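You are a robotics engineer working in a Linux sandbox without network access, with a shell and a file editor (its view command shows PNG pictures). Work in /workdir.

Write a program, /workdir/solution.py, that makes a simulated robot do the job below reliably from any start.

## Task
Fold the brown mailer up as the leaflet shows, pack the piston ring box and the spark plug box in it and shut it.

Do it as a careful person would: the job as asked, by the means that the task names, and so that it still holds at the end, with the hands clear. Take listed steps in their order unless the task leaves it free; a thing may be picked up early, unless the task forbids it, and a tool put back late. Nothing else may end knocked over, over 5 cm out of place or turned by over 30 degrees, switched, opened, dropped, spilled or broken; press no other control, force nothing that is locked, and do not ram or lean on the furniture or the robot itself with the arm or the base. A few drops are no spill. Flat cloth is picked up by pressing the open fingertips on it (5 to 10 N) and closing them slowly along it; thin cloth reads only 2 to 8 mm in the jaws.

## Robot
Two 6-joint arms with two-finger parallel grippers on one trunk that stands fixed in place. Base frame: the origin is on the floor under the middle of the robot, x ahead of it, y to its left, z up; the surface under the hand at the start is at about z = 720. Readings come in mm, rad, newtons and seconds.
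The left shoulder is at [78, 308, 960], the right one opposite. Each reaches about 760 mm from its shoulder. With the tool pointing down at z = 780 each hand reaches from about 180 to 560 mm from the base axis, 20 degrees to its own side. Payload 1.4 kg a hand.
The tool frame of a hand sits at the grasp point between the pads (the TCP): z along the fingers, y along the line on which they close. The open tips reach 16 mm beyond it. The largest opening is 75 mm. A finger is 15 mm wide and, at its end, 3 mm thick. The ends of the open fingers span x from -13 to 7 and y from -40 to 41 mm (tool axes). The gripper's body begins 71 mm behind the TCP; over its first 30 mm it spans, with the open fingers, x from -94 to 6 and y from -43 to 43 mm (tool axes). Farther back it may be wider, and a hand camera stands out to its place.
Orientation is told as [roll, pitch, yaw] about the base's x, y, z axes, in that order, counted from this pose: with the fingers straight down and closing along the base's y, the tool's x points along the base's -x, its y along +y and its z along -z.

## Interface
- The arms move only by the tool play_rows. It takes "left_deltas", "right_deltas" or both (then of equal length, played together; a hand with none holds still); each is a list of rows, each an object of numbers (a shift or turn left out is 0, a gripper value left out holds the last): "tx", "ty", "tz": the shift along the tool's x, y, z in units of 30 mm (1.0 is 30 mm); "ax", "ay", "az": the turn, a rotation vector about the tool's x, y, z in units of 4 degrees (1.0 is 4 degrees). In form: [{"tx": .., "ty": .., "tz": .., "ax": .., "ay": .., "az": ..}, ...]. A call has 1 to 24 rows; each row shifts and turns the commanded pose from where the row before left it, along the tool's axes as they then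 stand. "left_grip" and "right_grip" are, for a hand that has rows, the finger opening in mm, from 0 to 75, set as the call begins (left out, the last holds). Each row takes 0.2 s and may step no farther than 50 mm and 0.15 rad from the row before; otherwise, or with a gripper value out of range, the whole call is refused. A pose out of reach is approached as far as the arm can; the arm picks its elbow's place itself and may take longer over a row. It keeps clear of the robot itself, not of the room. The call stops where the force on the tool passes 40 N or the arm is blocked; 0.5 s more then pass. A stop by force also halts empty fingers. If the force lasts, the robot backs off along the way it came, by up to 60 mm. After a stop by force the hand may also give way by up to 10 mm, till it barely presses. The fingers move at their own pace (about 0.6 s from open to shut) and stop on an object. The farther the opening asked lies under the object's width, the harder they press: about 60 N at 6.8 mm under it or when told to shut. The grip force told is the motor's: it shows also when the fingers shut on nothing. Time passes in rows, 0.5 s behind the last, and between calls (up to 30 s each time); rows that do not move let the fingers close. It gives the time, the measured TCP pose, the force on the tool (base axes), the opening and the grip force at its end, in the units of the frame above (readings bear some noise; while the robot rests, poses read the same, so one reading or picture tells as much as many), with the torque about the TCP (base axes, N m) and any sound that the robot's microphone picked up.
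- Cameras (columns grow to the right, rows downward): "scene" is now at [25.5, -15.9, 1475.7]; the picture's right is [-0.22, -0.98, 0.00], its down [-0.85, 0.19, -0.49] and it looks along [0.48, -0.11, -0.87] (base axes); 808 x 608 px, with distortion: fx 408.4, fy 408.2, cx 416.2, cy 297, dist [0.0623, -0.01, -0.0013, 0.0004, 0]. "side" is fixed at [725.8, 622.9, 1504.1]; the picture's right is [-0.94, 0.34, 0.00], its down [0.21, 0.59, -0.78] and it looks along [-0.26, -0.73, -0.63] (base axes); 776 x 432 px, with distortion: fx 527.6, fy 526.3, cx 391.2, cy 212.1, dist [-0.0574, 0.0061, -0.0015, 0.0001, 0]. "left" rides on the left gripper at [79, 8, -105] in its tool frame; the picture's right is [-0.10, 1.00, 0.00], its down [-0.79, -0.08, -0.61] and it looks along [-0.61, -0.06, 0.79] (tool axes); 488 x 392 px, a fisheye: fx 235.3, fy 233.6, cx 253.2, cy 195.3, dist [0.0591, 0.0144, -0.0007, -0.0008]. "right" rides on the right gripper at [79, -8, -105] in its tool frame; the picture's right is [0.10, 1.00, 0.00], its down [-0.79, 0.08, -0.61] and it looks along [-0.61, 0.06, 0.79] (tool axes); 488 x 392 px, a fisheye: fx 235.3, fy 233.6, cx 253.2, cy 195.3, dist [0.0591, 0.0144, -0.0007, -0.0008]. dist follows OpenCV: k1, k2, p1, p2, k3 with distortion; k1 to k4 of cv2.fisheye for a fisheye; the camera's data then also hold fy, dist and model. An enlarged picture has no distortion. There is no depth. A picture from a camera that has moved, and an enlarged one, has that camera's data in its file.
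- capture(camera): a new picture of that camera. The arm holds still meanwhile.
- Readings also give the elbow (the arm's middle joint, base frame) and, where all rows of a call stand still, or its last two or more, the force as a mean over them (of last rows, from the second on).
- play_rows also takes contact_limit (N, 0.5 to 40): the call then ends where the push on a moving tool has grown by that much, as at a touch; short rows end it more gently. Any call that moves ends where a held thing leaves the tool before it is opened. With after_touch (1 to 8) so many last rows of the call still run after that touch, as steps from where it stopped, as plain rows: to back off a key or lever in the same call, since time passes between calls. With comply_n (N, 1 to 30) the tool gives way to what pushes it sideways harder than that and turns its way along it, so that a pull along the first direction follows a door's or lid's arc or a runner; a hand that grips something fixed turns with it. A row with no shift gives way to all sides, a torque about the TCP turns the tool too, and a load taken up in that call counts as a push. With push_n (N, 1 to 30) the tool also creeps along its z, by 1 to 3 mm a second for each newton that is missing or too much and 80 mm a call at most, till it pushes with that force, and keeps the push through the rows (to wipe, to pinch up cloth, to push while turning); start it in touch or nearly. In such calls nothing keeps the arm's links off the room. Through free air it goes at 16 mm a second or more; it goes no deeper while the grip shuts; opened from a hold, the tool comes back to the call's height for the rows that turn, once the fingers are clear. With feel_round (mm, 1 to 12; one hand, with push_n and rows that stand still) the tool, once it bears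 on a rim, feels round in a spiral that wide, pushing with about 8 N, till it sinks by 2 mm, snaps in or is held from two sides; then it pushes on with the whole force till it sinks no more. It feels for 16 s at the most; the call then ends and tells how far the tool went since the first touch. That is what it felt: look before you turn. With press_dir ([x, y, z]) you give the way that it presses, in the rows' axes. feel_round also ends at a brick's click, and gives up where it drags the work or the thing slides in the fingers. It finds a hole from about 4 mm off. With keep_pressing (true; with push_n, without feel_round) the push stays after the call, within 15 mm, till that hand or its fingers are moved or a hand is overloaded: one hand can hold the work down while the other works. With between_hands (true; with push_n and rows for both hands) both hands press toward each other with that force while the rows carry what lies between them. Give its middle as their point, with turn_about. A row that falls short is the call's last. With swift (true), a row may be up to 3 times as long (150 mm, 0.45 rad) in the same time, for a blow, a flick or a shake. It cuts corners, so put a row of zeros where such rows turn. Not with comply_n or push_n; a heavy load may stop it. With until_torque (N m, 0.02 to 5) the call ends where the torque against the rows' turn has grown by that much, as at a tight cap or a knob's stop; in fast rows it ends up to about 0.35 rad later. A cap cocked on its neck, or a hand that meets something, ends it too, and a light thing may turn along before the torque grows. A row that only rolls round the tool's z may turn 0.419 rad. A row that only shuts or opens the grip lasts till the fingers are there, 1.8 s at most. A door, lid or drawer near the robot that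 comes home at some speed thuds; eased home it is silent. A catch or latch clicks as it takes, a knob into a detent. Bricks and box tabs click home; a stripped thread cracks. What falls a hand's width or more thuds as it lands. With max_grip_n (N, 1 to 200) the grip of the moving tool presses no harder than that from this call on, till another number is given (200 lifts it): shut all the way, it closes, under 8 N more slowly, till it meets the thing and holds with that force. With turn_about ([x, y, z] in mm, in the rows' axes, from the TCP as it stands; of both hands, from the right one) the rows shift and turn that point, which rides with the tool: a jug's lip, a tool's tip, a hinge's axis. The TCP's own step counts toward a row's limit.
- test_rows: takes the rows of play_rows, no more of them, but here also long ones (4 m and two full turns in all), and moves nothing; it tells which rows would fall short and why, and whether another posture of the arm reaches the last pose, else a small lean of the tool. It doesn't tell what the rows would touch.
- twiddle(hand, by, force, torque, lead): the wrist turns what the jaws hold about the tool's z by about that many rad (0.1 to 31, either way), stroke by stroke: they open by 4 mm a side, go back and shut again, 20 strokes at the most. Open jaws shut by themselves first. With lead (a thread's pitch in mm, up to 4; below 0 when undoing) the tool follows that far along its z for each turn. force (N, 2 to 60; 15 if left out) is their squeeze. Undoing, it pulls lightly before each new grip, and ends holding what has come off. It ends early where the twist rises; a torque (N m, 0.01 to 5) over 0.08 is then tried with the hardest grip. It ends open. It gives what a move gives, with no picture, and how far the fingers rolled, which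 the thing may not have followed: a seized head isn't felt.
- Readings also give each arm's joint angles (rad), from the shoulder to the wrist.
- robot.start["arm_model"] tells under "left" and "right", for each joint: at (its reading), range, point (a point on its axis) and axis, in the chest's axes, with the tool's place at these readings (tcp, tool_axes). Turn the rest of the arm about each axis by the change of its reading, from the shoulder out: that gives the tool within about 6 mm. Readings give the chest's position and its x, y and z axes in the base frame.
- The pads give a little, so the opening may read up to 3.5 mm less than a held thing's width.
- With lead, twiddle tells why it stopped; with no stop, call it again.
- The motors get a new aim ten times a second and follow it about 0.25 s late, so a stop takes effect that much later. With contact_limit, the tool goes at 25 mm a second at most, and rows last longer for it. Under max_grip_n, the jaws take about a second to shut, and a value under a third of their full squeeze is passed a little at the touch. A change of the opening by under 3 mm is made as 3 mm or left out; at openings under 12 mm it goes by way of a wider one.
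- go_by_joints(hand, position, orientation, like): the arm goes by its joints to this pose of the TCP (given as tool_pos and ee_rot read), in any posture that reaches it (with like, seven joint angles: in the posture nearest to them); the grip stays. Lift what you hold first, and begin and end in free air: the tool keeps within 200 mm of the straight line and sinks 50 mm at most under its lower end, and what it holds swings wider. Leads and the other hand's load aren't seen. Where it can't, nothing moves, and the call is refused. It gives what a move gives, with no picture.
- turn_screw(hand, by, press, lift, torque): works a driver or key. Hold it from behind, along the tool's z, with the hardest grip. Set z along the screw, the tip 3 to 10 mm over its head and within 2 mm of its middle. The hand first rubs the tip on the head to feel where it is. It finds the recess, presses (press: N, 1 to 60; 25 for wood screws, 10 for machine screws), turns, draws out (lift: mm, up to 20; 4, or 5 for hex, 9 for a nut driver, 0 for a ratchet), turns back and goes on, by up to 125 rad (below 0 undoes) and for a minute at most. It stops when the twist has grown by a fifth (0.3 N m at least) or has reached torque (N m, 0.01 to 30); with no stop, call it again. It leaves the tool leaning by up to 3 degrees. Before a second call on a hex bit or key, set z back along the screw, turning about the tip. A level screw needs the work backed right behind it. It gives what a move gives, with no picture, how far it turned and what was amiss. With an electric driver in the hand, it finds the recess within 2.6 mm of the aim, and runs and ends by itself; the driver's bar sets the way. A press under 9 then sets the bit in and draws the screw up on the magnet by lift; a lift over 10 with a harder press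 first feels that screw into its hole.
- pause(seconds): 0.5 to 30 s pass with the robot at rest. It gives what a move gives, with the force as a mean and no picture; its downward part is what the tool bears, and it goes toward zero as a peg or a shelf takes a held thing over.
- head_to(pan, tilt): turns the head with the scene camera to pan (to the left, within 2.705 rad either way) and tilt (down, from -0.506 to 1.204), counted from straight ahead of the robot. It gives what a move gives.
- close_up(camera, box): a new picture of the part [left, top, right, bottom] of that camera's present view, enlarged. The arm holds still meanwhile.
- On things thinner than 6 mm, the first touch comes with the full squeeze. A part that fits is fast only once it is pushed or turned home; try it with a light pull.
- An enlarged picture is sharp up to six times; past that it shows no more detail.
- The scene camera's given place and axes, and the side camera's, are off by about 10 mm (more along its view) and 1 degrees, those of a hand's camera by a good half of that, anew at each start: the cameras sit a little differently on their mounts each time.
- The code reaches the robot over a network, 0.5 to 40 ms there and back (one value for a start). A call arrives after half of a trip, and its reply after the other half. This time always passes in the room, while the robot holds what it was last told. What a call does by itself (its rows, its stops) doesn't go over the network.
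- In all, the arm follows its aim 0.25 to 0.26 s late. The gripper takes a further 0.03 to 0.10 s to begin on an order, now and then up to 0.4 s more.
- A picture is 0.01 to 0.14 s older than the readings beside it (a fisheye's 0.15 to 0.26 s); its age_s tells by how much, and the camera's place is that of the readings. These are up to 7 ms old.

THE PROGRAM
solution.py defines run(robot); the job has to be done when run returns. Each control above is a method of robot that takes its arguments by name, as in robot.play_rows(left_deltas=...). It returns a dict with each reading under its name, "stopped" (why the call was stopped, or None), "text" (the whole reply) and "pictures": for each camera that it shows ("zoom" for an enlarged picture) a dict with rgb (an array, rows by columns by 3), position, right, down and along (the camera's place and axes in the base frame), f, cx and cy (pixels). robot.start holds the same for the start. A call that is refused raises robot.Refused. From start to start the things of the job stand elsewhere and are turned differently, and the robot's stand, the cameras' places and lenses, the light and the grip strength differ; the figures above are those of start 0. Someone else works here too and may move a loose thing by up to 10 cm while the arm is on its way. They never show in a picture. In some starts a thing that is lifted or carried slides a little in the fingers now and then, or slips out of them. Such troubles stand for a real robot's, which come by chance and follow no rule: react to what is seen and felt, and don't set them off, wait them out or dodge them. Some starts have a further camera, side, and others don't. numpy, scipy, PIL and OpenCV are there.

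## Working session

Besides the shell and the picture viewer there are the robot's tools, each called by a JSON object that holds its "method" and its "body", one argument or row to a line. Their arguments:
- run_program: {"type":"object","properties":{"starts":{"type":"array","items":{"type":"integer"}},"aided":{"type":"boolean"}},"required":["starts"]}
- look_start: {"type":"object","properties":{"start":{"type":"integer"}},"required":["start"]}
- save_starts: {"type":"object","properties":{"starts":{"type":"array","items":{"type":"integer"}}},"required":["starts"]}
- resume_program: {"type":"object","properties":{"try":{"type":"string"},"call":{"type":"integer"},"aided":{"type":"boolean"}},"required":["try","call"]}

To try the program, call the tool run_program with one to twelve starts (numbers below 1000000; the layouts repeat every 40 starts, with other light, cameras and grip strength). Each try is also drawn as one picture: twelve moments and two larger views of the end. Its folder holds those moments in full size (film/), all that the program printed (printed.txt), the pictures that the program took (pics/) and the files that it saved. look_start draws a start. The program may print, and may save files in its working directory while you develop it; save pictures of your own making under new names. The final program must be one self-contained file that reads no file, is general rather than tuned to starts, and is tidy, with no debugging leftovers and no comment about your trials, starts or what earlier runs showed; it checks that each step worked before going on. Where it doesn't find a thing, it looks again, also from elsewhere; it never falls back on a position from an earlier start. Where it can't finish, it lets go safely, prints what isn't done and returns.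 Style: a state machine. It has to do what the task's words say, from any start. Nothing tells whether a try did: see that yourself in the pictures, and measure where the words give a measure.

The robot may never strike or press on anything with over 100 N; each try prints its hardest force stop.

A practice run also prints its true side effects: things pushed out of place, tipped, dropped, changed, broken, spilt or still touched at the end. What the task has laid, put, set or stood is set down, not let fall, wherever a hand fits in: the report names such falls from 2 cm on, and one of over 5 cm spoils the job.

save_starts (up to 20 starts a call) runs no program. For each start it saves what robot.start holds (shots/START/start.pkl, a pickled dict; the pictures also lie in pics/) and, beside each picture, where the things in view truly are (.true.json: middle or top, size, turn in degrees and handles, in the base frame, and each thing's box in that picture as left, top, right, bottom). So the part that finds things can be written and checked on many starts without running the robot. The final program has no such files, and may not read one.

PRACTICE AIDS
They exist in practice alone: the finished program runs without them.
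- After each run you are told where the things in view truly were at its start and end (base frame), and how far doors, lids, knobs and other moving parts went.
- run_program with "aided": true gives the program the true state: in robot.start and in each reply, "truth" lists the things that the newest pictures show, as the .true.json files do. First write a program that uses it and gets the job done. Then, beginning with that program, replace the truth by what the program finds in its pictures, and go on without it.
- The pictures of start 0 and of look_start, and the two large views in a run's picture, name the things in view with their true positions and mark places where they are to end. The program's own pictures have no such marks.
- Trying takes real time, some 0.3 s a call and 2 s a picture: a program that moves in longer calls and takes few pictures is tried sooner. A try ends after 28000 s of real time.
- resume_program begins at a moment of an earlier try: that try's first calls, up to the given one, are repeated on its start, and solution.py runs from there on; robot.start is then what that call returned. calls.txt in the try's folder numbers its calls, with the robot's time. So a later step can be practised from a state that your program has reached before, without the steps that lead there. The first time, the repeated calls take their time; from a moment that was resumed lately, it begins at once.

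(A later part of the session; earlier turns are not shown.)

```bash
cd /workdir; wc -l src/*.py dev/*.py; cat src/p5_job.py
```

```text
   298 src/p1_arm.py
   168 src/p2_mailer.py
   456 src/p3_sight.py
   290 src/p4_motion.py
   532 src/p5_job.py
     5 dev/addstate.py
    53 dev/base.py
    10 dev/build.py
    39 dev/cal.py
    19 dev/cal2.py
    31 dev/cal3.py
    55 dev/chk.py
    41 dev/dry.py
     5 dev/dry2.py
     5 dev/ed.py
    26 dev/exp.py
    17 dev/fing.py
    22 dev/geo.py
    16 dev/kin.py
   122 dev/lab.py
    10 dev/ld.py
   105 dev/model.py
    11 dev/mont.py
    55 dev/mount.py
    44 dev/opt.py
    13 dev/rect.py
    13 dev/see.py
    23 dev/selfcol.py
    37 dev/selffit.py
    33 dev/seq.py
  1744 dev/sol.py
    18 dev/stiff.py
    13 dev/tops.py
    16 dev/vis.py
   107 dev/wrap.py
  4452 total
# ------------------------------------------------------------------ the job

WORK_YAW = -90
TO_FRONT, TO_BACK = 270, 90
DRAG_POINTS = [(0, 0), (0, 158), (0, 232)] + [(side * x, y) for side in (LEFT, RIGHT) for x, y in
                                              ((180, 0), (115, 0), (102, -77), (102, 77), (97, 163))]


SETTING_TIME = 12
FLAP_END, FORK_GAP, ROLL_GAP = 207.8, 40, 52


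@dataclass
class Stroke:
    """How the left hand pushes a panel round; the right hand does it mirrored.

    A row gives the hinge's angle, the moment it takes (N mm), the point of the blank that is touched,
    and the hand's lean there.
    """
    rows: tuple
    face: int = 1

    def spot(self, side, hinge, angles, effort=0.0, off=0.0):
        keys, *columns = np.transpose(self.rows)
        moment, x, y, toward, tilt, camera = (np.interp(angles[hinge], keys, column) for column in columns)
        point = vec(-side * x, y, 0)
        lever = np.linalg.norm(np.cross(point - PANELS[hinge].pivot, PANELS[hinge].axis))
        axes = lean(toward, tilt, camera) if side == LEFT else lean(180 - toward, tilt, 180 - camera)
        return against(angles, point[:2], axes, effort * moment / lever, off, self.face)


BACK_WALL = Stroke(((20, 120, -52, 222, 35, 55, 305), (60, 120, -52, 222, 25, 62, 295), (100, 150, -52, 222, 17, 64, 287),
                    (122, 150, -52, 170, 10, 52, 280), (131, 150, -45, 100, 0, 32, 272), (140, 330, -45, 98, 0, 22, 270)))
LID_BACK = Stroke(((62, 0, -20, 232, 65, 50, 245),), face=-1)
FRONT_WALL = Stroke(((40, 160, 20, -78, 52, 31, 199), (85, 160, 20, -94, 34, 43, 217), (120, 160, 20, -94, 31, 39, 234),
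                     (152, 160, 20, -94, 48, 33, 238)))
FRONT_EAR = Stroke(((0, 36, -118, -78, 0, 32, 290), (75, 36, -118, -78, 25, 27, 270), (152, 36, -118, -78, 20, 20, 270)))
BACK_EAR = Stroke(((0, 36, -118, 78, 22, 50, 255), (75, 36, -118, 78, 38, 42, 280), (152, 36, -118, 78, 82, 35, 260)))


def across_side(side, inward, backward):
    """Fingers that close across a side wall, their tips tilted toward the middle and toward the lid."""
    return about(X, backward) @ lean(outward(-side), inward, TO_FRONT)


def side_angles(side, outer, top, inner):
    return {sided(side, "outer wall"): outer, sided(side, "wall top"): top, sided(side, "inner wall"): inner}


def outward(side):
    """The bearing of one side in the mailer's frame."""
    return 0 if side == RIGHT else 180


def shovel_spot(side, angle):
    """The shut fingers under a side flap, whose end lies on them."""
    tilt, backward, force = (np.interp(angle, (15, 45, 70, 92), values) for values in
                             ((50, 42, 30, 14), (8, 14, 20, 24), (0.3, 1, 1.2, 1.2)))
    axes = across_side(side, tilt, backward)
    place, panel = on_panel(sided(side, "inner wall"), side_angles(side, angle, 0, 0), side * FLAP_END, -24)
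    return Spot(place, axes, force * panel[:, 2], pad(axes, 14, -side * X) - 22 * Z)


def roll_spot(side, top):
    """The inner finger of the open hand behind the inner wall, to push it over the ears."""
    axes = across_side(side, np.interp(top, (0, 45, 90), (14, 8, 0)), 24)
    spot = against(side_angles(side, 91, top, 0), (side * 189, -18), axes, np.interp(top, (0, 25), (1.2, 2.8)))
    return replace(spot, tip=pad(axes, ROLL_GAP, -side * X))


def hold_spot(side):
    """The hand astride the front wall, which it keeps a little short of upright to let the inner wall pass."""
    return Spot(vec(side * 48, -51.8, 31), about(X, 2.5) @ lean(outward(-side), 25, outward(side)))


def astride_spot(side, x, z, down=0.0):
    return Spot(vec(side * x, np.interp(z, (10, 34), (-13, -18)), z), across_side(side, 0, 24), -down * Z)


def pad(axes, gap, toward):
    """The end of the pad of that finger which lies toward a direction."""
    return TIP + Y * np.sign(axes[:, 1] @ toward) * gap / 2


def between(first, last, share):
    return Mailer(first.centre + (last.centre - first.centre) * share,
                  first.yaw + wrapped(last.yaw - first.yaw) * share)


class Job(Watcher):
    def __init__(self, robot):
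        super().__init__(robot)
        self.parcels = [Parcel("piston ring box", vec(66, 55, 16), True), Parcel("spark plug box", vec(85, 24, 20), False)]
        self.state = "find"
        self.pinning = None

    def run(self):
        setbacks = 0
        while self.state != "done":
            try:
                self.state, setbacks = self.step(), 0
            except Setback as reason:
                setbacks += 1
                print(f"setback at {self.state}: {reason}")
                if setbacks > self.patience:
                    return
                self.recover()

    patience = 3

    def recover(self):
        """Lets go, takes both hands out of the work and looks at everything anew."""
        for arm in sorted(self.arms.values(), key=lambda arm: SIDES[arm.name] == -(self.pinning or 0)):
            arm.start_over()
            if arm.goal.point[2] < BENCH + 140:
                self.set_grip(arm, min(75, arm.gap + 20))
                self.move(arm, [arm.goal.shifted(-40 * arm.goal.axes[:, 2])])
        self.pinning = None
        for parcel in self.parcels:
            parcel.held = False
        for arm in self.arms.values():
            self.rest(arm)
        self.look_at_parcels()

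    def step(self):
        return getattr(self, self.state)()

    # -------------------------------------------------------------- making room

    def find(self):
        self.survey()
        normal, offset = self.edge
        places = [vec(x, y, BENCH) for x in range(400, 470, 5) for y in range(-120, 45, 5)]
        places = [place for place in places if (Mailer(place, WORK_YAW).to_base(FLOOR_CORNERS) @ normal).min() > offset + 12]
        self.target = Mailer(min(places, key=lambda place: np.hypot(2.5 * (place[0] - 400), place[1] - 20)), WORK_YAW)
        for arm in self.arms.values():
            self.calibrate(arm)
        return "park"

    def room_at(self, arm, spot, gap):
        """How comfortable a spot is for an arm: below 0 it is out of reach or too near the trunk."""
        margin = arm.margin(spot)
        if margin < 0.08:
            return margin - 0.08
        balls = arm_balls(arm.name, arm.joints_for(spot), gap)
        return min(margin - 0.08, (gap_to_trunk(balls) - 20) / 100, (self.gap_to_back(balls) - 10) / 100, 0.25)

    def grasp_spot(self, parcel, camera, tilt):
        """The hand across a box, its tips tilted away from the camera's side."""
        point = vec(*parcel.centre[:2], BENCH + 4 + 6 * np.sin(np.radians(tilt))) - heading(camera) * tilt / 6
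        return Spot(point, lean(camera + 180, tilt, camera))

    def grasps(self, parcel, tilts):
        """The ways to take a box, as (arm, camera bearing, tilt), the best first."""
        found = []
        for arm, quarter, tilt in product(self.arms.values(), range(4), tilts):
            if parcel.size[1 - quarter % 2] > 70:
                continue
            spot = self.grasp_spot(parcel, parcel.yaw + 90 * quarter, tilt)
            room = min(self.room_at(arm, where, 75) for where in (spot, spot.shifted(45 * Z)))
            if room > 0:
                found.append((room - abs(tilt - 20) / 200 - quarter % 2 * 0.3, arm, parcel.yaw + 90 * quarter, tilt))
        return [way[1:] for way in sorted(found, key=lambda way: -way[0])]

    def out_of_the_way(self, parcel, centre):
        x, y, _ = self.target.from_base(centre)
        radius = np.linalg.norm(parcel.size[:2]) / 2
        if y < 185 + radius and abs(x) < 310 + radius:
            return False
        ball = vec(*centre[:2], BENCH, radius)[None]
        return all(min(between(self.mailer, self.target, share).gaps_to(ball).values()) > 18
                   for share in np.linspace(0, 1, 5))

    def parking_spot(self, parcel, arm, tilt):
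        """The hand's spot at the nearest free place on the bench that is out of the way."""
        normal, offset = self.edge
        base, others = arm_base(arm.name), [other for other in self.parcels if other is not parcel]
        places = [vec(x, y, BENCH) for x in range(400, 720, 15) for y in range(-150, 420, 15)]
        for centre in sorted(places, key=lambda place: np.linalg.norm(place - arm_base("left"))):
            if not 45 < normal @ centre - offset < 350 or any(
                    np.linalg.norm((centre - other.centre)[:2]) < 105 for other in others):
                continue
            spot = self.grasp_spot(replace(parcel, centre=centre), bearing(base - centre), tilt)
            if self.out_of_the_way(parcel, centre) and self.room_at(arm, spot, 75) > 0:
                return spot
        return None

    def take_parcel(self, parcel, arm, camera, tilt):
        spot = self.grasp_spot(parcel, camera, tilt)
        self.travel(arm, spot.shifted(45 * Z), grip=75)
        view = self.sight(arm)
        found, score = fit_parcel(view, view.camera(self.belief.state), parcel, 16)
        print("parcel from hand", score, found.centre - parcel.centre, found.yaw - parcel.yaw)
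        if score > GOOD_PARCEL:
            camera += wrapped(found.yaw - parcel.yaw, 90)
            parcel.centre, parcel.yaw = found.centre, found.yaw
            spot = self.grasp_spot(parcel, camera, tilt)
        self.move(arm, [spot.shifted(20 * Z)])
        self.settle(arm, 2)
        self.move(arm, [spot])
        self.settle(arm, 2)
        self.set_grip(arm, 0, squeeze=14)
        self.tell(arm, "gripped")
        parcel.held = True

    def park(self):
        for parcel in self.parcels:
            if self.out_of_the_way(parcel, parcel.centre) and self.grasps(parcel, [30]):
                continue
            for arm, camera, tilt in self.grasps(parcel, [10, 20, 30, 40, 48]):
                place = self.parking_spot(parcel, arm, tilt)
                if place is not None:
                    break
            print(parcel.name, arm.name, camera, tilt, place.point)
            self.take_parcel(parcel, arm, camera, tilt)
            self.move(arm, [arm.goal.shifted(32 * Z), place.shifted(32 * Z), place.shifted(5 * Z)], pace=25)
            self.move(arm, [replace(place, force=-2 * Z)], pace=4)
            self.tell(arm, "down")
            self.set_grip(arm, 75)
            parcel.held, parcel.centre = False, vec(*place.tcp[:2], parcel.centre[2])
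            self.move(arm, [place.shifted(45 * Z)])
            self.rest(arm)
            self.look_at_parcel(parcel)
            print(parcel.centre, parcel.yaw)
        return "drag"

    def drag_spots(self, arm, point, swing, poses):
        """One fingertip on a point of the blank, for each of the blank's poses; the hand leans, to be soft."""
        spots = []
        for pose in poses:
            place = pose.to_base(vec(*point, CARD))
            away = bearing(place - arm_base(arm.name))
            spots.append(standing(place, lean(away + swing, 42, away + 180)))
        return spots

    def drag_holds(self, poses):
        """For both arms the spots from which they can slide the blank through the poses."""
        choices = []
        for arm in self.arms.values():
            holds = []
            for point, swing in product(DRAG_POINTS, (-90, -45, 0, 45, 90)):
                spots = self.drag_spots(arm, point, swing, poses)
                holds.append((min(self.room_at(arm, spot, 0) for spot in spots), point, swing, spots))
            holds = sorted(holds, key=lambda hold: -hold[0])[:20]
            choices.append([(*hold[:3], [arm_balls(arm.name, arm.joints_for(spot), 0) for spot in hold[3]]) for hold in holds])

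        def merit(pair):
            left, right = pair
            apart = min(gap_between(*balls) for balls in zip(left[3], right[3]))
            spread = np.linalg.norm(np.subtract(left[1], right[1]))
            return min(left[0], right[0], (apart - 40) / 100, (spread - 150) / 500) + spread / 5000

        return [hold[1:3] for hold in max(product(*choices), key=merit)]

    def slide(self, paths):
        """Both fingertips press on the blank and carry it along their paths."""
        commands = {}
        for arm, spots in paths.items():
            pulls = [unit(new.point - old.point) * min(3.3, 1.1 * row + 1) for row, (old, new) in enumerate(zip(spots, spots[1:]))]
            commands[arm] = [arm.step_to(replace(spot, force=pull - 6 * Z)) for spot, pull in zip(spots, pulls + pulls[-1:])]
        self.play_together(commands)

    def drag(self):
        for _ in range(4):
            way = self.target.centre - self.mailer.centre
            if np.linalg.norm(way) < 15 and abs(wrapped(self.target.yaw - self.mailer.yaw)) < 3:
                break
            poses = [between(self.mailer, self.target, share) for share in np.linspace(0, 1, 21)]
            holds = zip(self.arms.values(), self.drag_holds(poses[::5]))
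            paths = {arm: self.drag_spots(arm, *hold, poses) for arm, hold in holds}
            for arm, spots in paths.items():
                self.travel(arm, spots[0].shifted(45 * Z), grip=0)
                self.sight(arm)
            for arm, spots in paths.items():
                self.touch_down(arm, spots[0], 6)
            self.slide(paths)
            for arm in paths:
                self.tell(arm, "dragged")
            ends = {arm: arm.spot(arm.goal.tip).point * (1, 1, 0) + spots[-1].point * Z for arm, spots in paths.items()}
            self.play_together({arm: arm.follow([replace(arm.goal, point=end + up * Z, force=-down * Z)
                                                 for up, down in ((0, 4), (8, 0), (40, 0))], 15) for arm, end in ends.items()})
            for arm in paths:
                self.rest(arm)
            self.search_mailer()
            self.look()
        return "back_wall"

    # -------------------------------------------------------------- strokes

    def pin(self, side, spot, gap, force=16):
        """Holds the mailer down with one hand."""
        arm = self.arms[side]
        self.unpin()
        self.make_way(self.other(arm))
        self.travel(arm, self.mailer.placed(spot.shifted(-25 * spot.axes[:, 2])), grip=gap)
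        self.sight(arm)
        self.touch_down(arm, self.mailer.placed(spot), force)
        self.tell(arm, "pin")
        self.pinning = side

    def make_way(self, arm):
        side = SIDES[arm.name]
        self.travel(arm, self.mailer.placed(Spot(vec(-side * 215, -20, 150), lean(0, 0, 270 - side * 20))))

    def unpin(self):
        if self.pinning:
            arm, self.pinning = self.arms[self.pinning], None
            if arm.goal.point[2] < BENCH + 15:
                self.move(arm, [arm.goal.shifted(0 * Z), arm.goal.shifted(15 * Z)])
            else:
                self.move(arm, [arm.goal.shifted(0 * Z)])
                self.set_grip(arm, 28)
                self.move(arm, [arm.goal.shifted(48 * Z)])

    def catch_edge(self, arm, spot, out, push):
        """Lands the outer finger beside an edge of the flat card and presses its pad on that edge."""
        landing = spot.shifted(4.5 * out)
        self.travel(arm, self.mailer.placed(landing.shifted(30 * Z)), grip=FORK_GAP)
        self.sight(arm)
        self.work(arm, [landing.shifted(7 * Z)])
        self.settle(arm)
        self.work(arm, [replace(landing, force=-4 * Z)], pace=2.5)
        self.work(arm, [replace(spot, force=-down * Z - push * out) for down in (4, 3, 2, 1)], pace=2)

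    def lift_ear(self, arm, ear, point):
        """Friction carries the ear's edge up with the pad that presses on it."""
        axes, push, path = lean(0, 10, TO_FRONT), 3.6, []
        tip = pad(axes, FORK_GAP, -X)
        self.catch_edge(arm, Spot(vec(*point, 0), axes, tip=tip), -X, push)
        for angle in steps(0, 42, 6):
            place, panel = on_panel(ear, {**self.mailer.angles, ear: angle}, *point)
            path.append(Spot(place - Z, axes, panel @ (0.8 * min(1, angle / 15) * Z + push * X), tip))
        self.work(arm, path, pace=5)
        self.work(arm, [path[-1].shifted(0 * Z), path[-1].shifted(-18 * X)])
        self.expect({ear: 17})
        self.look()

    def push(self, side, hinge, stroke, aim, goal, effort):
        """Pushes a panel on to `aim`, from where its hinge springs back to about `goal`."""
        def spot(angle, effort=0.0, off=0.0):
            return stroke.spot(side, hinge, {**self.mailer.angles, hinge: angle}, effort, off)

        arm, now = self.arms[side], self.mailer.angles[hinge]
        first = spot(now, off=10)
        self.travel(arm, self.mailer.placed(first.shifted(-35 * first.axes[:, 2])), grip=0)
        self.sight(arm)
        self.work(arm, [first])
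        self.settle(arm, 2.5)
        self.work(arm, [spot(angle, effort * min(1, (angle - now) / 40)) for angle in steps(now, aim, 6)], pace=14)
        self.tell(arm, "pushed")
        self.peek("pushed")
        if aim > goal + 20:
            self.call("pause", seconds=SETTING_TIME)
        last = spot(goal, off=10)
        self.work(arm, [spot(angle, 0.4 * effort * (angle == aim)) for angle in steps(aim, goal, 8)]
                  + [last, last.shifted(-35 * last.axes[:, 2])], pace=16)
        self.expect({hinge: (2 * goal + now) / 3}, 8 + abs(goal - now) / 4)
        self.look()

    def crease(self, side, hinge, stroke, enough):
        """Folds a panel far over, so that it stays about square."""
        for effort in (1, 1.3):
            if self.mailer.angles[hinge] < enough:
                self.push(side, hinge, stroke, stroke.rows[-1][0], 88, effort)

    # -------------------------------------------------------------- folding

    def ear_hold(self, wall, side, wall_angle, ear_angle, swivel, depth=26.0):
        """The hand astride an ear, its fingers turned by `swivel` toward the wall's foot."""
        end = 1 if wall == "back wall" else -1
        ear = sided(side, wall.replace("wall", "ear"))
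        place, axes = on_panel(ear, {wall: wall_angle, ear: ear_angle}, side * (EAR_HINGE + depth), end * 79)
        swivelled = axes @ about(Z, end * side * swivel)
        return Spot(place, np.c_[-swivelled[:, 1], side * swivelled[:, 2], -side * swivelled[:, 0]])

    def raise_wall(self, wall):
        """The left ear, lifted a little, is the handle by which a flat wall is bent up."""
        def hold(angle, depth=26.0):
            return self.ear_hold(wall, LEFT, angle, 33, np.interp(angle, [10, 45, 88], [0, 21, 38]), depth)

        arm, end = self.arms[LEFT], 1 if wall == "back wall" else -1
        ear = sided(LEFT, wall.replace("wall", "ear"))
        self.pin(RIGHT, standing(vec(0, 5 * end, CARD), lean(150, 28, 0)), 0, 20)
        if self.mailer.angles[ear] < 10:
            self.lift_ear(arm, ear, (-128.4, end * 75))
        gap, axes = 30, self.ear_hold(wall, LEFT, 0, 30, 0).axes
        under = [Spot(vec(x, end * 79, z), axes, tip=pad(axes, gap, -Z)) for x, z in ((-150, 22), (-136, 4.5), (-112, 4.5))]
        self.travel(arm, self.mailer.placed(under[0]), grip=gap)
        self.sight(arm)
        self.work(arm, under[1:2])
        self.settle(arm)
        self.work(arm, under[2:] + [hold(0)], pace=6)
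        self.set_grip(arm, 2)
        self.work(arm, [hold(angle) for angle in steps(0, 90, 6)], pace=8)
        self.call("pause", seconds=5)
        self.work(arm, [hold(angle) for angle in steps(90, 46, 8)], pace=8)
        self.set_grip(arm, 20)
        self.work(arm, [hold(46).shifted(-45 * hold(46).axes[:, 2])])
        self.expect({wall: 36, ear: 20})
        self.look()

    def pin_flap(self, side):
        if self.pinning != side or self.arms[side].gap < 60:
            self.pin(side, standing(vec(side * 190, 0, CARD), lean(outward(-side), 28, outward(side))), 66, 18)

    def back_wall(self):
        if self.mailer.angles["back wall"] < 30:
            self.raise_wall("back wall")
            return "back_wall"
        self.pin_flap(RIGHT)
        self.expect({sided(side, "back ear"): -5 for side in (LEFT, RIGHT)})
        self.crease(LEFT, "back wall", BACK_WALL, 85.5)
        self.push(LEFT, "back wall", LID_BACK, 62, 70, 0)
        return "front_wall"

    def front_wall(self):
        if self.mailer.angles["front wall"] < 30:
            self.raise_wall("front wall")
            return "front_wall"
        self.pin_flap(RIGHT)
        self.crease(LEFT, "front wall", FRONT_WALL, 77)
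        return "left_ears"

    def ears(self, side):
        self.pin_flap(-side)
        self.crease(side, sided(side, "front ear"), FRONT_EAR, 78)
        self.crease(side, sided(side, "back ear"), BACK_EAR, 78)

    def left_ears(self):
        self.ears(LEFT)
        return "right_ears"

    def right_ears(self):
        self.ears(RIGHT)
        return "square_up"

    def square_up(self):
        self.pin_flap(LEFT)
        for aim in (89, 91, 94):
            if self.mailer.angles["back wall"] < 87:
                self.push(RIGHT, "back wall", BACK_WALL, aim, 88, 0)
        return "right_side"

    def hold(self, side):
        """One hand takes the mailer by its front wall and presses it on the bench."""
        arm, spot = self.arms[side], hold_spot(side)
        self.unpin()
        self.make_way(self.other(arm))
        self.travel(arm, self.mailer.placed(spot.shifted(55 * Z - 4 * Y)), grip=36)
        self.sight(arm)
        self.work(arm, [spot])
        self.settle(arm)
        self.set_grip(arm, 0, squeeze=40)
        self.move(arm, [replace(arm.spot(), force=-12 * Z)])
        self.tell(arm, "hold")
        self.pinning = side
        self.expect({"front wall": 88}, 4)
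        self.look()

    def tip_up(self, level, angles):
        """The holding hand turns the mailer about the edge of its own side."""
        edge, axis = self.mailer.to_base(self.pinning * HALF_WIDTH * X), self.mailer.axes @ Y * self.pinning
        self.move(self.arms[self.pinning], [Spot(edge + about(axis, angle) @ (level.point - edge), about(axis, angle) @ level.axes)
                                            for angle in angles])

    def raise_side(self, side):
        arm, holder = self.arms[side], self.arms[-side]
        under = shovel_spot(side, 15).shifted(0 * Z)
        self.travel(arm, self.mailer.placed(under.shifted(45 * side * X + 25 * Z)), grip=0)
        self.sight(arm)
        self.work(arm, [under.shifted(40 * side * X)])
        level = holder.goal
        self.tip_up(level, (0, 3, 6, 9, 11))
        self.work(arm, [under])
        self.tip_up(level, (8, 4, 0))
        self.move(holder, [level])
        self.expect(side_angles(side, 10, 5, 5), 5)
        self.look()
        self.work(arm, [shovel_spot(side, angle) for angle in steps(15, 92, 6)], pace=12)
        self.tell(arm, "raised")
        self.call("pause", seconds=SETTING_TIME)

    def roll_side(self, side):
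        """The open hand rolls the inner wall over the ears and goes down astride of it."""
        arm = self.arms[side]
        self.work(arm, [roll_spot(side, angle) for angle in steps(0, 90, 8)], grip=ROLL_GAP)
        self.settle(arm, 2)
        self.work(arm, [astride_spot(side, 65, 52, 3), astride_spot(side, 63, 34, 3)], pace=6)
        self.tell(arm, "astride")
        self.set_grip(arm, 42)
        self.work(arm, [astride_spot(side, 70, 32)])
        self.set_grip(arm, 31)
        self.work(arm, [astride_spot(side, 73, 30), astride_spot(side, 76, 12)], pace=6)
        self.settle(arm, 2)
        self.peek("low")

    def seat_tab(self, side):
        """A squeeze slides the tab over the floor to its slot; a light grip then draws it down till it clicks."""
        arm, clicks = self.arms[side], self.clicks
        for squeeze, down in ((28, 11), (40, 14), (50, 17)):
            self.set_grip(arm, 0, squeeze=squeeze)
            self.work(arm, [astride_spot(side, 81, 13)], pace=5)
            self.set_grip(arm, 0, squeeze=down / 3)
            self.work(arm, [astride_spot(side, 81, 10, down)], pace=4)
            self.tell(arm, "pressed")
            self.peek("pressed")
            self.work(arm, [astride_spot(side, 81, 12)])
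            if self.clicks > clicks:
                break
        self.set_grip(arm, 28)
        self.work(arm, [astride_spot(side, 82, 34), astride_spot(side, 82, 80)])
        self.expect(side_angles(side, 90, 84, 96), 4)

    def fold_side(self, side):
        self.hold(-side)
        self.raise_side(side)
        self.roll_side(side)
        self.seat_tab(side)
        self.unpin()
        self.look()

    def right_side(self):
        self.fold_side(RIGHT)
        return "left_side"

    def left_side(self):
        self.fold_side(LEFT)
        return "done"


def run(robot):
    Job(robot).run()
```

```bash
cd /workdir; cat src/p4_motion.py
```

```text
# ------------------------------------------------------------------ moving

BACK_OF_BENCH = (410, 65), (560, 500)      # distance from the front edge and height of the ramp and the leaflet


class Setback(Exception):
    """A step did not go as planned; it can be tried again."""


def rest_spot(name):
    return Spot(vec(290, 420 * SIDES[name], 905), POINTING_DOWN)


def joint_path(corners):
    """Rows of joint angles through the corners, eased at both ends."""
    corners = np.array(corners)
    lengths = abs(np.diff(corners, axis=0) / vec(0.08, 0.08, 0.08, 0.11, 0.11, 0.12)).max(1)
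    marks = np.r_[0, np.cumsum(lengths)]
    strides = np.r_[0.5, np.ones(max(0, int(np.ceil(marks[-1] - 1.6)))), 0.6, 0.35, 0.15]
    stations = np.cumsum(strides) / strides.sum() * marks[-1]
    return list(np.transpose([np.interp(stations, marks, joint) for joint in corners.T]))


class Body:
    """Both arms, moved one at a time and kept clear of each other and of the work."""

    def __init__(self, robot):
        self.robot = robot
        self.arms = {side: Arm(name, robot.start) for side, name in ((LEFT, "left"), (RIGHT, "right"))}
        self.mailer = None
        self.parcels = []
        self.clicks = 0

    def call(self, control, **arguments):
        reply = getattr(self.robot, control)(**arguments)
        self.clicks += "click" in reply["text"]
        if "left_tool_pos" in reply:
            for arm in self.arms.values():
                arm.read(reply)
        return reply

    def other(self, arm):
        return self.arms[RIGHT if arm is self.arms[LEFT] else LEFT]

    def play_together(self, commands, **options):
        rows = {arm.name + "_deltas": arm.rows(poses) for arm, poses in commands.items()}
        length = max(map(len, rows.values()))
        rows = {key: some + [{"tx": 0.0}] * (length - len(some)) for key, some in rows.items()}
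        for first in range(0, length, 24):
            reply = self.call("play_rows", **{key: some[first:first + 24] for key, some in rows.items()}, **options)
            options = {}
            if reply["stopped"] or "out of reach" in reply["text"]:
                for arm in commands:
                    arm.start_over()
                raise Setback(reply["stopped"] or "a row fell short")
        return reply

    def play(self, arm, commands, grip=None, squeeze=200):
        options = {} if grip is None else {arm.name + "_grip": float(grip), "max_grip_n": float(squeeze)}
        return self.play_together({arm: commands}, **options)

    def move(self, arm, spots, pace=12, **options):
        return self.play(arm, arm.follow(spots, pace), **options)

    def work(self, arm, spots, pace=12, **options):
        """Moves through spots that are given in the mailer's frame."""
        return self.move(arm, [self.mailer.placed(spot) for spot in spots], pace, **options)

    def set_grip(self, arm, opening, squeeze=200):
        return self.play(arm, [arm.sent] * (6 if squeeze < 200 else 2), grip=opening, squeeze=squeeze)

    def touch_down(self, arm, spot, force):
        """Sets the fingertips gently on a spot (base frame) and presses down."""
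        self.move(arm, [spot.shifted(7 * Z)])
        self.settle(arm, 2.5)
        self.play(arm, arm.follow([replace(spot, force=-3 * Z)], 2.5) + arm.follow([replace(spot, force=-force * Z)], 12))

    def settle(self, arm, within=1.2):
        for _ in range(3):
            if np.linalg.norm(arm.miss()) < within:
                break
            before = arm.motors
            self.play(arm, arm.nudge())
            arm.slack = np.clip(arm.slack + arm.motors - before, -BACKLASH, BACKLASH)

    def go_by_joints(self, arm, spot):
        """The one move to an absolute pose; after it the commanded pose is known."""
        (tcp, axes), = arm.follow([spot], np.inf)[-1:]
        turned = Rotation.from_matrix(axes @ POINTING_DOWN).as_euler("xyz")
        self.call("go_by_joints", hand=arm.name, position=tcp.tolist(), orientation=turned.tolist(),
                  like=np.insert(arm.wanted, 2, 0).tolist())
        arm.sent = tcp, axes

    def gap_to_back(self, balls):
        """How far the balls are from what stands along the back of the bench."""
        normal, offset = self.edge
        depth, height = balls[:, :3] @ normal - offset, balls[:, 2] - BENCH
        return min((np.hypot(np.maximum(back - depth, 0), np.maximum(height - top, 0)) - balls[:, 3]).min()
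                   for back, top in BACK_OF_BENCH)

    def clearance(self, arm, q, gap):
        balls, other = arm_balls(arm.name, q, gap), self.other(arm)
        gaps = [(balls[:, 2] - balls[:, 3]).min() - BENCH, self.gap_to_back(balls), gap_to_trunk(balls) - 5,
                gap_between(balls, arm_balls(other.name, other.wanted, other.gap)) - 10]
        gaps += [parcel.gap_to(balls) for parcel in self.parcels if not parcel.held]
        if self.mailer:
            gaps += self.mailer.gaps_to(balls).values()
        return min(gaps)

    def route(self, arm, end, gap):
        """The first of a few ways through the air that keeps clear of everything, else the clearest."""
        def raised(q, by):
            tcp, axes = links(arm.name, q)[:2]
            higher, margin = solve(arm.name, tcp + by * Z, axes)
            return higher if margin > 0.05 or by == 0 else None

        start = arm.wanted
        rest = arm.joints_for(rest_spot(arm.name))
        heights = sorted(product((0, 40, 90, 150), repeat=2), key=sum)
        ways = [[start, raised(start, up), *by, raised(end, down), end] for by in ([], [rest]) for up, down in heights]
        ends = [(links(arm.name, q)[0], self.clearance(arm, q, gap)) for q in (start, end)]
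        best, best_slack = None, -np.inf
        for corners in ways:
            if any(corner is None for corner in corners):
                continue
            path, slack = joint_path(corners), np.inf
            for q in path[:-1]:
                tcp = links(arm.name, q)[0]
                needed = min(22, *(room + 0.1 * np.linalg.norm(tcp - place) - 3 for place, room in ends))
                slack = min(slack, self.clearance(arm, q, gap) - needed)
                if slack < min(best_slack, 0):
                    break
            if slack > best_slack:
                best, best_slack = path, slack
            if slack >= 0:
                break
        return best

    def travel(self, arm, spot, grip=None):
        if arm.margin(spot) < -0.05:
            raise OutOfReach(f"the {arm.name} hand cannot reach {spot.point.round()}")
        path = self.route(arm, arm.joints_for(spot), max(arm.gap, grip or 0))
        self.play(arm, arm.swing(path[:-1]) + [arm.step_to(spot)], grip=grip)

    def rest(self, arm):
        self.travel(arm, rest_spot(arm.name))



# ------------------------------------------------------------------ looking

HEAD_PAN, HEAD_TILT = -0.05, 1.05
SHOULDER_PLATE = np.array([(105, y, 850, 68) for y in range(-400, 401, 30)], float)
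OWN_HAND_BALLS = 31
GOOD_SHARE, GOOD_PARCEL = 0.62, 0.7


class Watcher(Body):
    """The body with its three cameras, and what they tell of the work and of the arms' own errors."""

    def __init__(self, robot):
        super().__init__(robot)
        pictures = robot.start["pictures"]
        self.belief = Belief()
        self.casts = {name: colour_cast(pictures[name]) for name in ("scene", *SIDES)}
        self.mounts = {arm.name: fit_mount(Camera.of(pictures[arm.name]).seen_from(*arm.reading)) for arm in self.arms.values()}
        self.head = None

    def adopt(self):
        self.mailer = mailer_of(self.belief.state)
        for arm in self.arms.values():
            arm.offset = arm_error(self.belief.state, arm.name)

    def expect(self, angles, spread=12):
        for hinge, angle in angles.items():
            self.belief.expect(hinge_index(hinge), angle, spread)
        self.adopt()

    def hiding(self, looking=None):
        """Balls for what the robot hides from a camera."""
        balls = [] if looking else [SHOULDER_PLATE]
        for arm in self.arms.values():
            filled = arm_balls(arm.name, arm.joints(), arm.gap)
            balls.append(filled[:OWN_HAND_BALLS] + (0, 0, 0, 3) if arm is looking else filled + (0, 0, 0, 8))
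        return np.vstack(balls)

    def head_view(self, point, radius):
        """An enlarged picture of what lies within a radius of a point."""
        size = vec(*self.head.picture["rgb"].shape[1::-1])
        half = np.minimum(self.head.picture["f"] * radius / np.linalg.norm(point - self.head.position) * size / size[1], size / 2)
        middle = np.clip(self.head.project(point), half, size - half)
        box = np.r_[middle - half, middle + half].round().astype(int).tolist()
        picture = self.call("close_up", camera="scene", box=box)["pictures"]["zoom"]
        return View(Camera.of(picture), self.casts["scene"], self.hiding())

    def hand_view(self, arm):
        time.sleep(0.4)
        picture = self.call("capture", camera=arm.name)["pictures"][arm.name]
        if self.mounts[arm.name][1] < 0.7 and arm.gap > 74:
            anew = fit_mount(Camera.of(picture).seen_from(*arm.reading))
            self.mounts[arm.name] = max(self.mounts[arm.name], anew, key=lambda mount: mount[1])
        self.belief.expect(SLACK[arm.name], 0, SLACK_SPREAD)
        self.belief.loosen(ZEROS[arm.name], 0.03)
        return View(replace(self.mounts[arm.name][0], picture=picture), self.casts[arm.name], self.hiding(arm), arm)

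    def explain(self, view, needed=GOOD_SHARE):
        state, information, share = self.belief.fit(view)
        if share >= needed:
            self.belief.accept(state, information)
            self.adopt()
        return share >= needed

    def search_mailer(self):
        """Finds the mailer wherever it is on the bench."""
        view = self.head_view(vec(440, -60, BENCH), 420)
        for place in self.belief.search(view):
            self.belief.expect(PLACE, place, (10, 10, 4))
            if self.explain(view, 0.5):
                return view
        raise Setback("the mailer is not to be seen")

    def look(self):
        """Sees from the head how the mailer lies after it was touched."""
        view = self.head_view(self.mailer.to_base(vec(0, 50, 50)), 205)
        for place, hinges in (((2.5, 2.5, 1.2), 3.2), ((12, 12, 6), 10)):
            self.belief.loosen(PLACE, place)
            self.belief.loosen(HINGES, hinges)
            if self.explain(view):
                return
        self.search_mailer()

    def sight(self, arm):
        """Sees from a hand where its fingers truly are; a mailer that is not where it was is a setback."""
        self.belief.loosen(PLACE, (0.5, 0.5, 0.15))
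        self.belief.loosen(HINGES, 0.7)
        view = self.hand_view(arm)
        if not self.explain(view, 0.5):
            before = self.mailer
            self.look()
            if np.linalg.norm(self.mailer.to_base(FLOOR_CORNERS) - before.to_base(FLOOR_CORNERS), axis=1).max() > 10:
                raise Setback("the mailer has moved")
            self.explain(view, 0.35)
        return view

    def look_at_parcel(self, parcel):
        """Finds a box from the head: where it was, else anywhere on the bench; says whether it is there."""
        for anywhere in (False, True):
            if anywhere:
                view = self.head_view(vec(520, 40, BENCH), 380)
                found, score = search_parcel(view, view.camera(self.belief.state), parcel)
                if score < 0.3:
                    return False
                parcel.centre = found.centre
            if parcel.centre is not None:
                view = self.head_view(parcel.centre, 130)
                found, score = fit_parcel(view, view.camera(self.belief.state), parcel, 24)
                if score > GOOD_PARCEL:
                    parcel.centre, parcel.yaw = found.centre, found.yaw
                    return True
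        return False

    def look_at_parcels(self):
        for parcel in self.parcels:
            if not parcel.packed and not self.look_at_parcel(parcel):
                raise Setback(f"the {parcel.name} is not to be seen")

    def survey(self):
        """Takes the hands out of the view, then finds the mailer, the boxes and the bench's edge."""
        for arm in self.arms.values():
            self.go_by_joints(arm, rest_spot(arm.name))
        self.call("head_to", pan=HEAD_PAN, tilt=HEAD_TILT)
        self.head = Camera.of(self.call("capture", camera="scene")["pictures"]["scene"])
        self.belief.state[PLACE] = 400, -100, -90
        view = self.search_mailer()
        self.look()
        self.look_at_parcels()
        on_bench = np.array([thing.centre for thing in (self.mailer, *self.parcels)])
        self.edge = find_bench_edge(view, view.camera(self.belief.state), on_bench)[1:]

    def calibrate(self, arm):
        """A look at the flat blank from two sides tells the arm's errors."""
        side = SIDES[arm.name]
        x, y, _ = self.mailer.to_base(40 * Y)
        point = vec(np.clip(x, 360, 430), side * np.clip(side * y + 70, -40, 250), BENCH + 110)
        away = bearing(point - arm_base(arm.name))
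        for swing, tilt in ((0, 5), (50 * side, 30)):
            self.travel(arm, Spot(point, lean(away - swing, tilt, away + 180 + swing)), grip=75)
            self.sight(arm)
        self.rest(arm)
```

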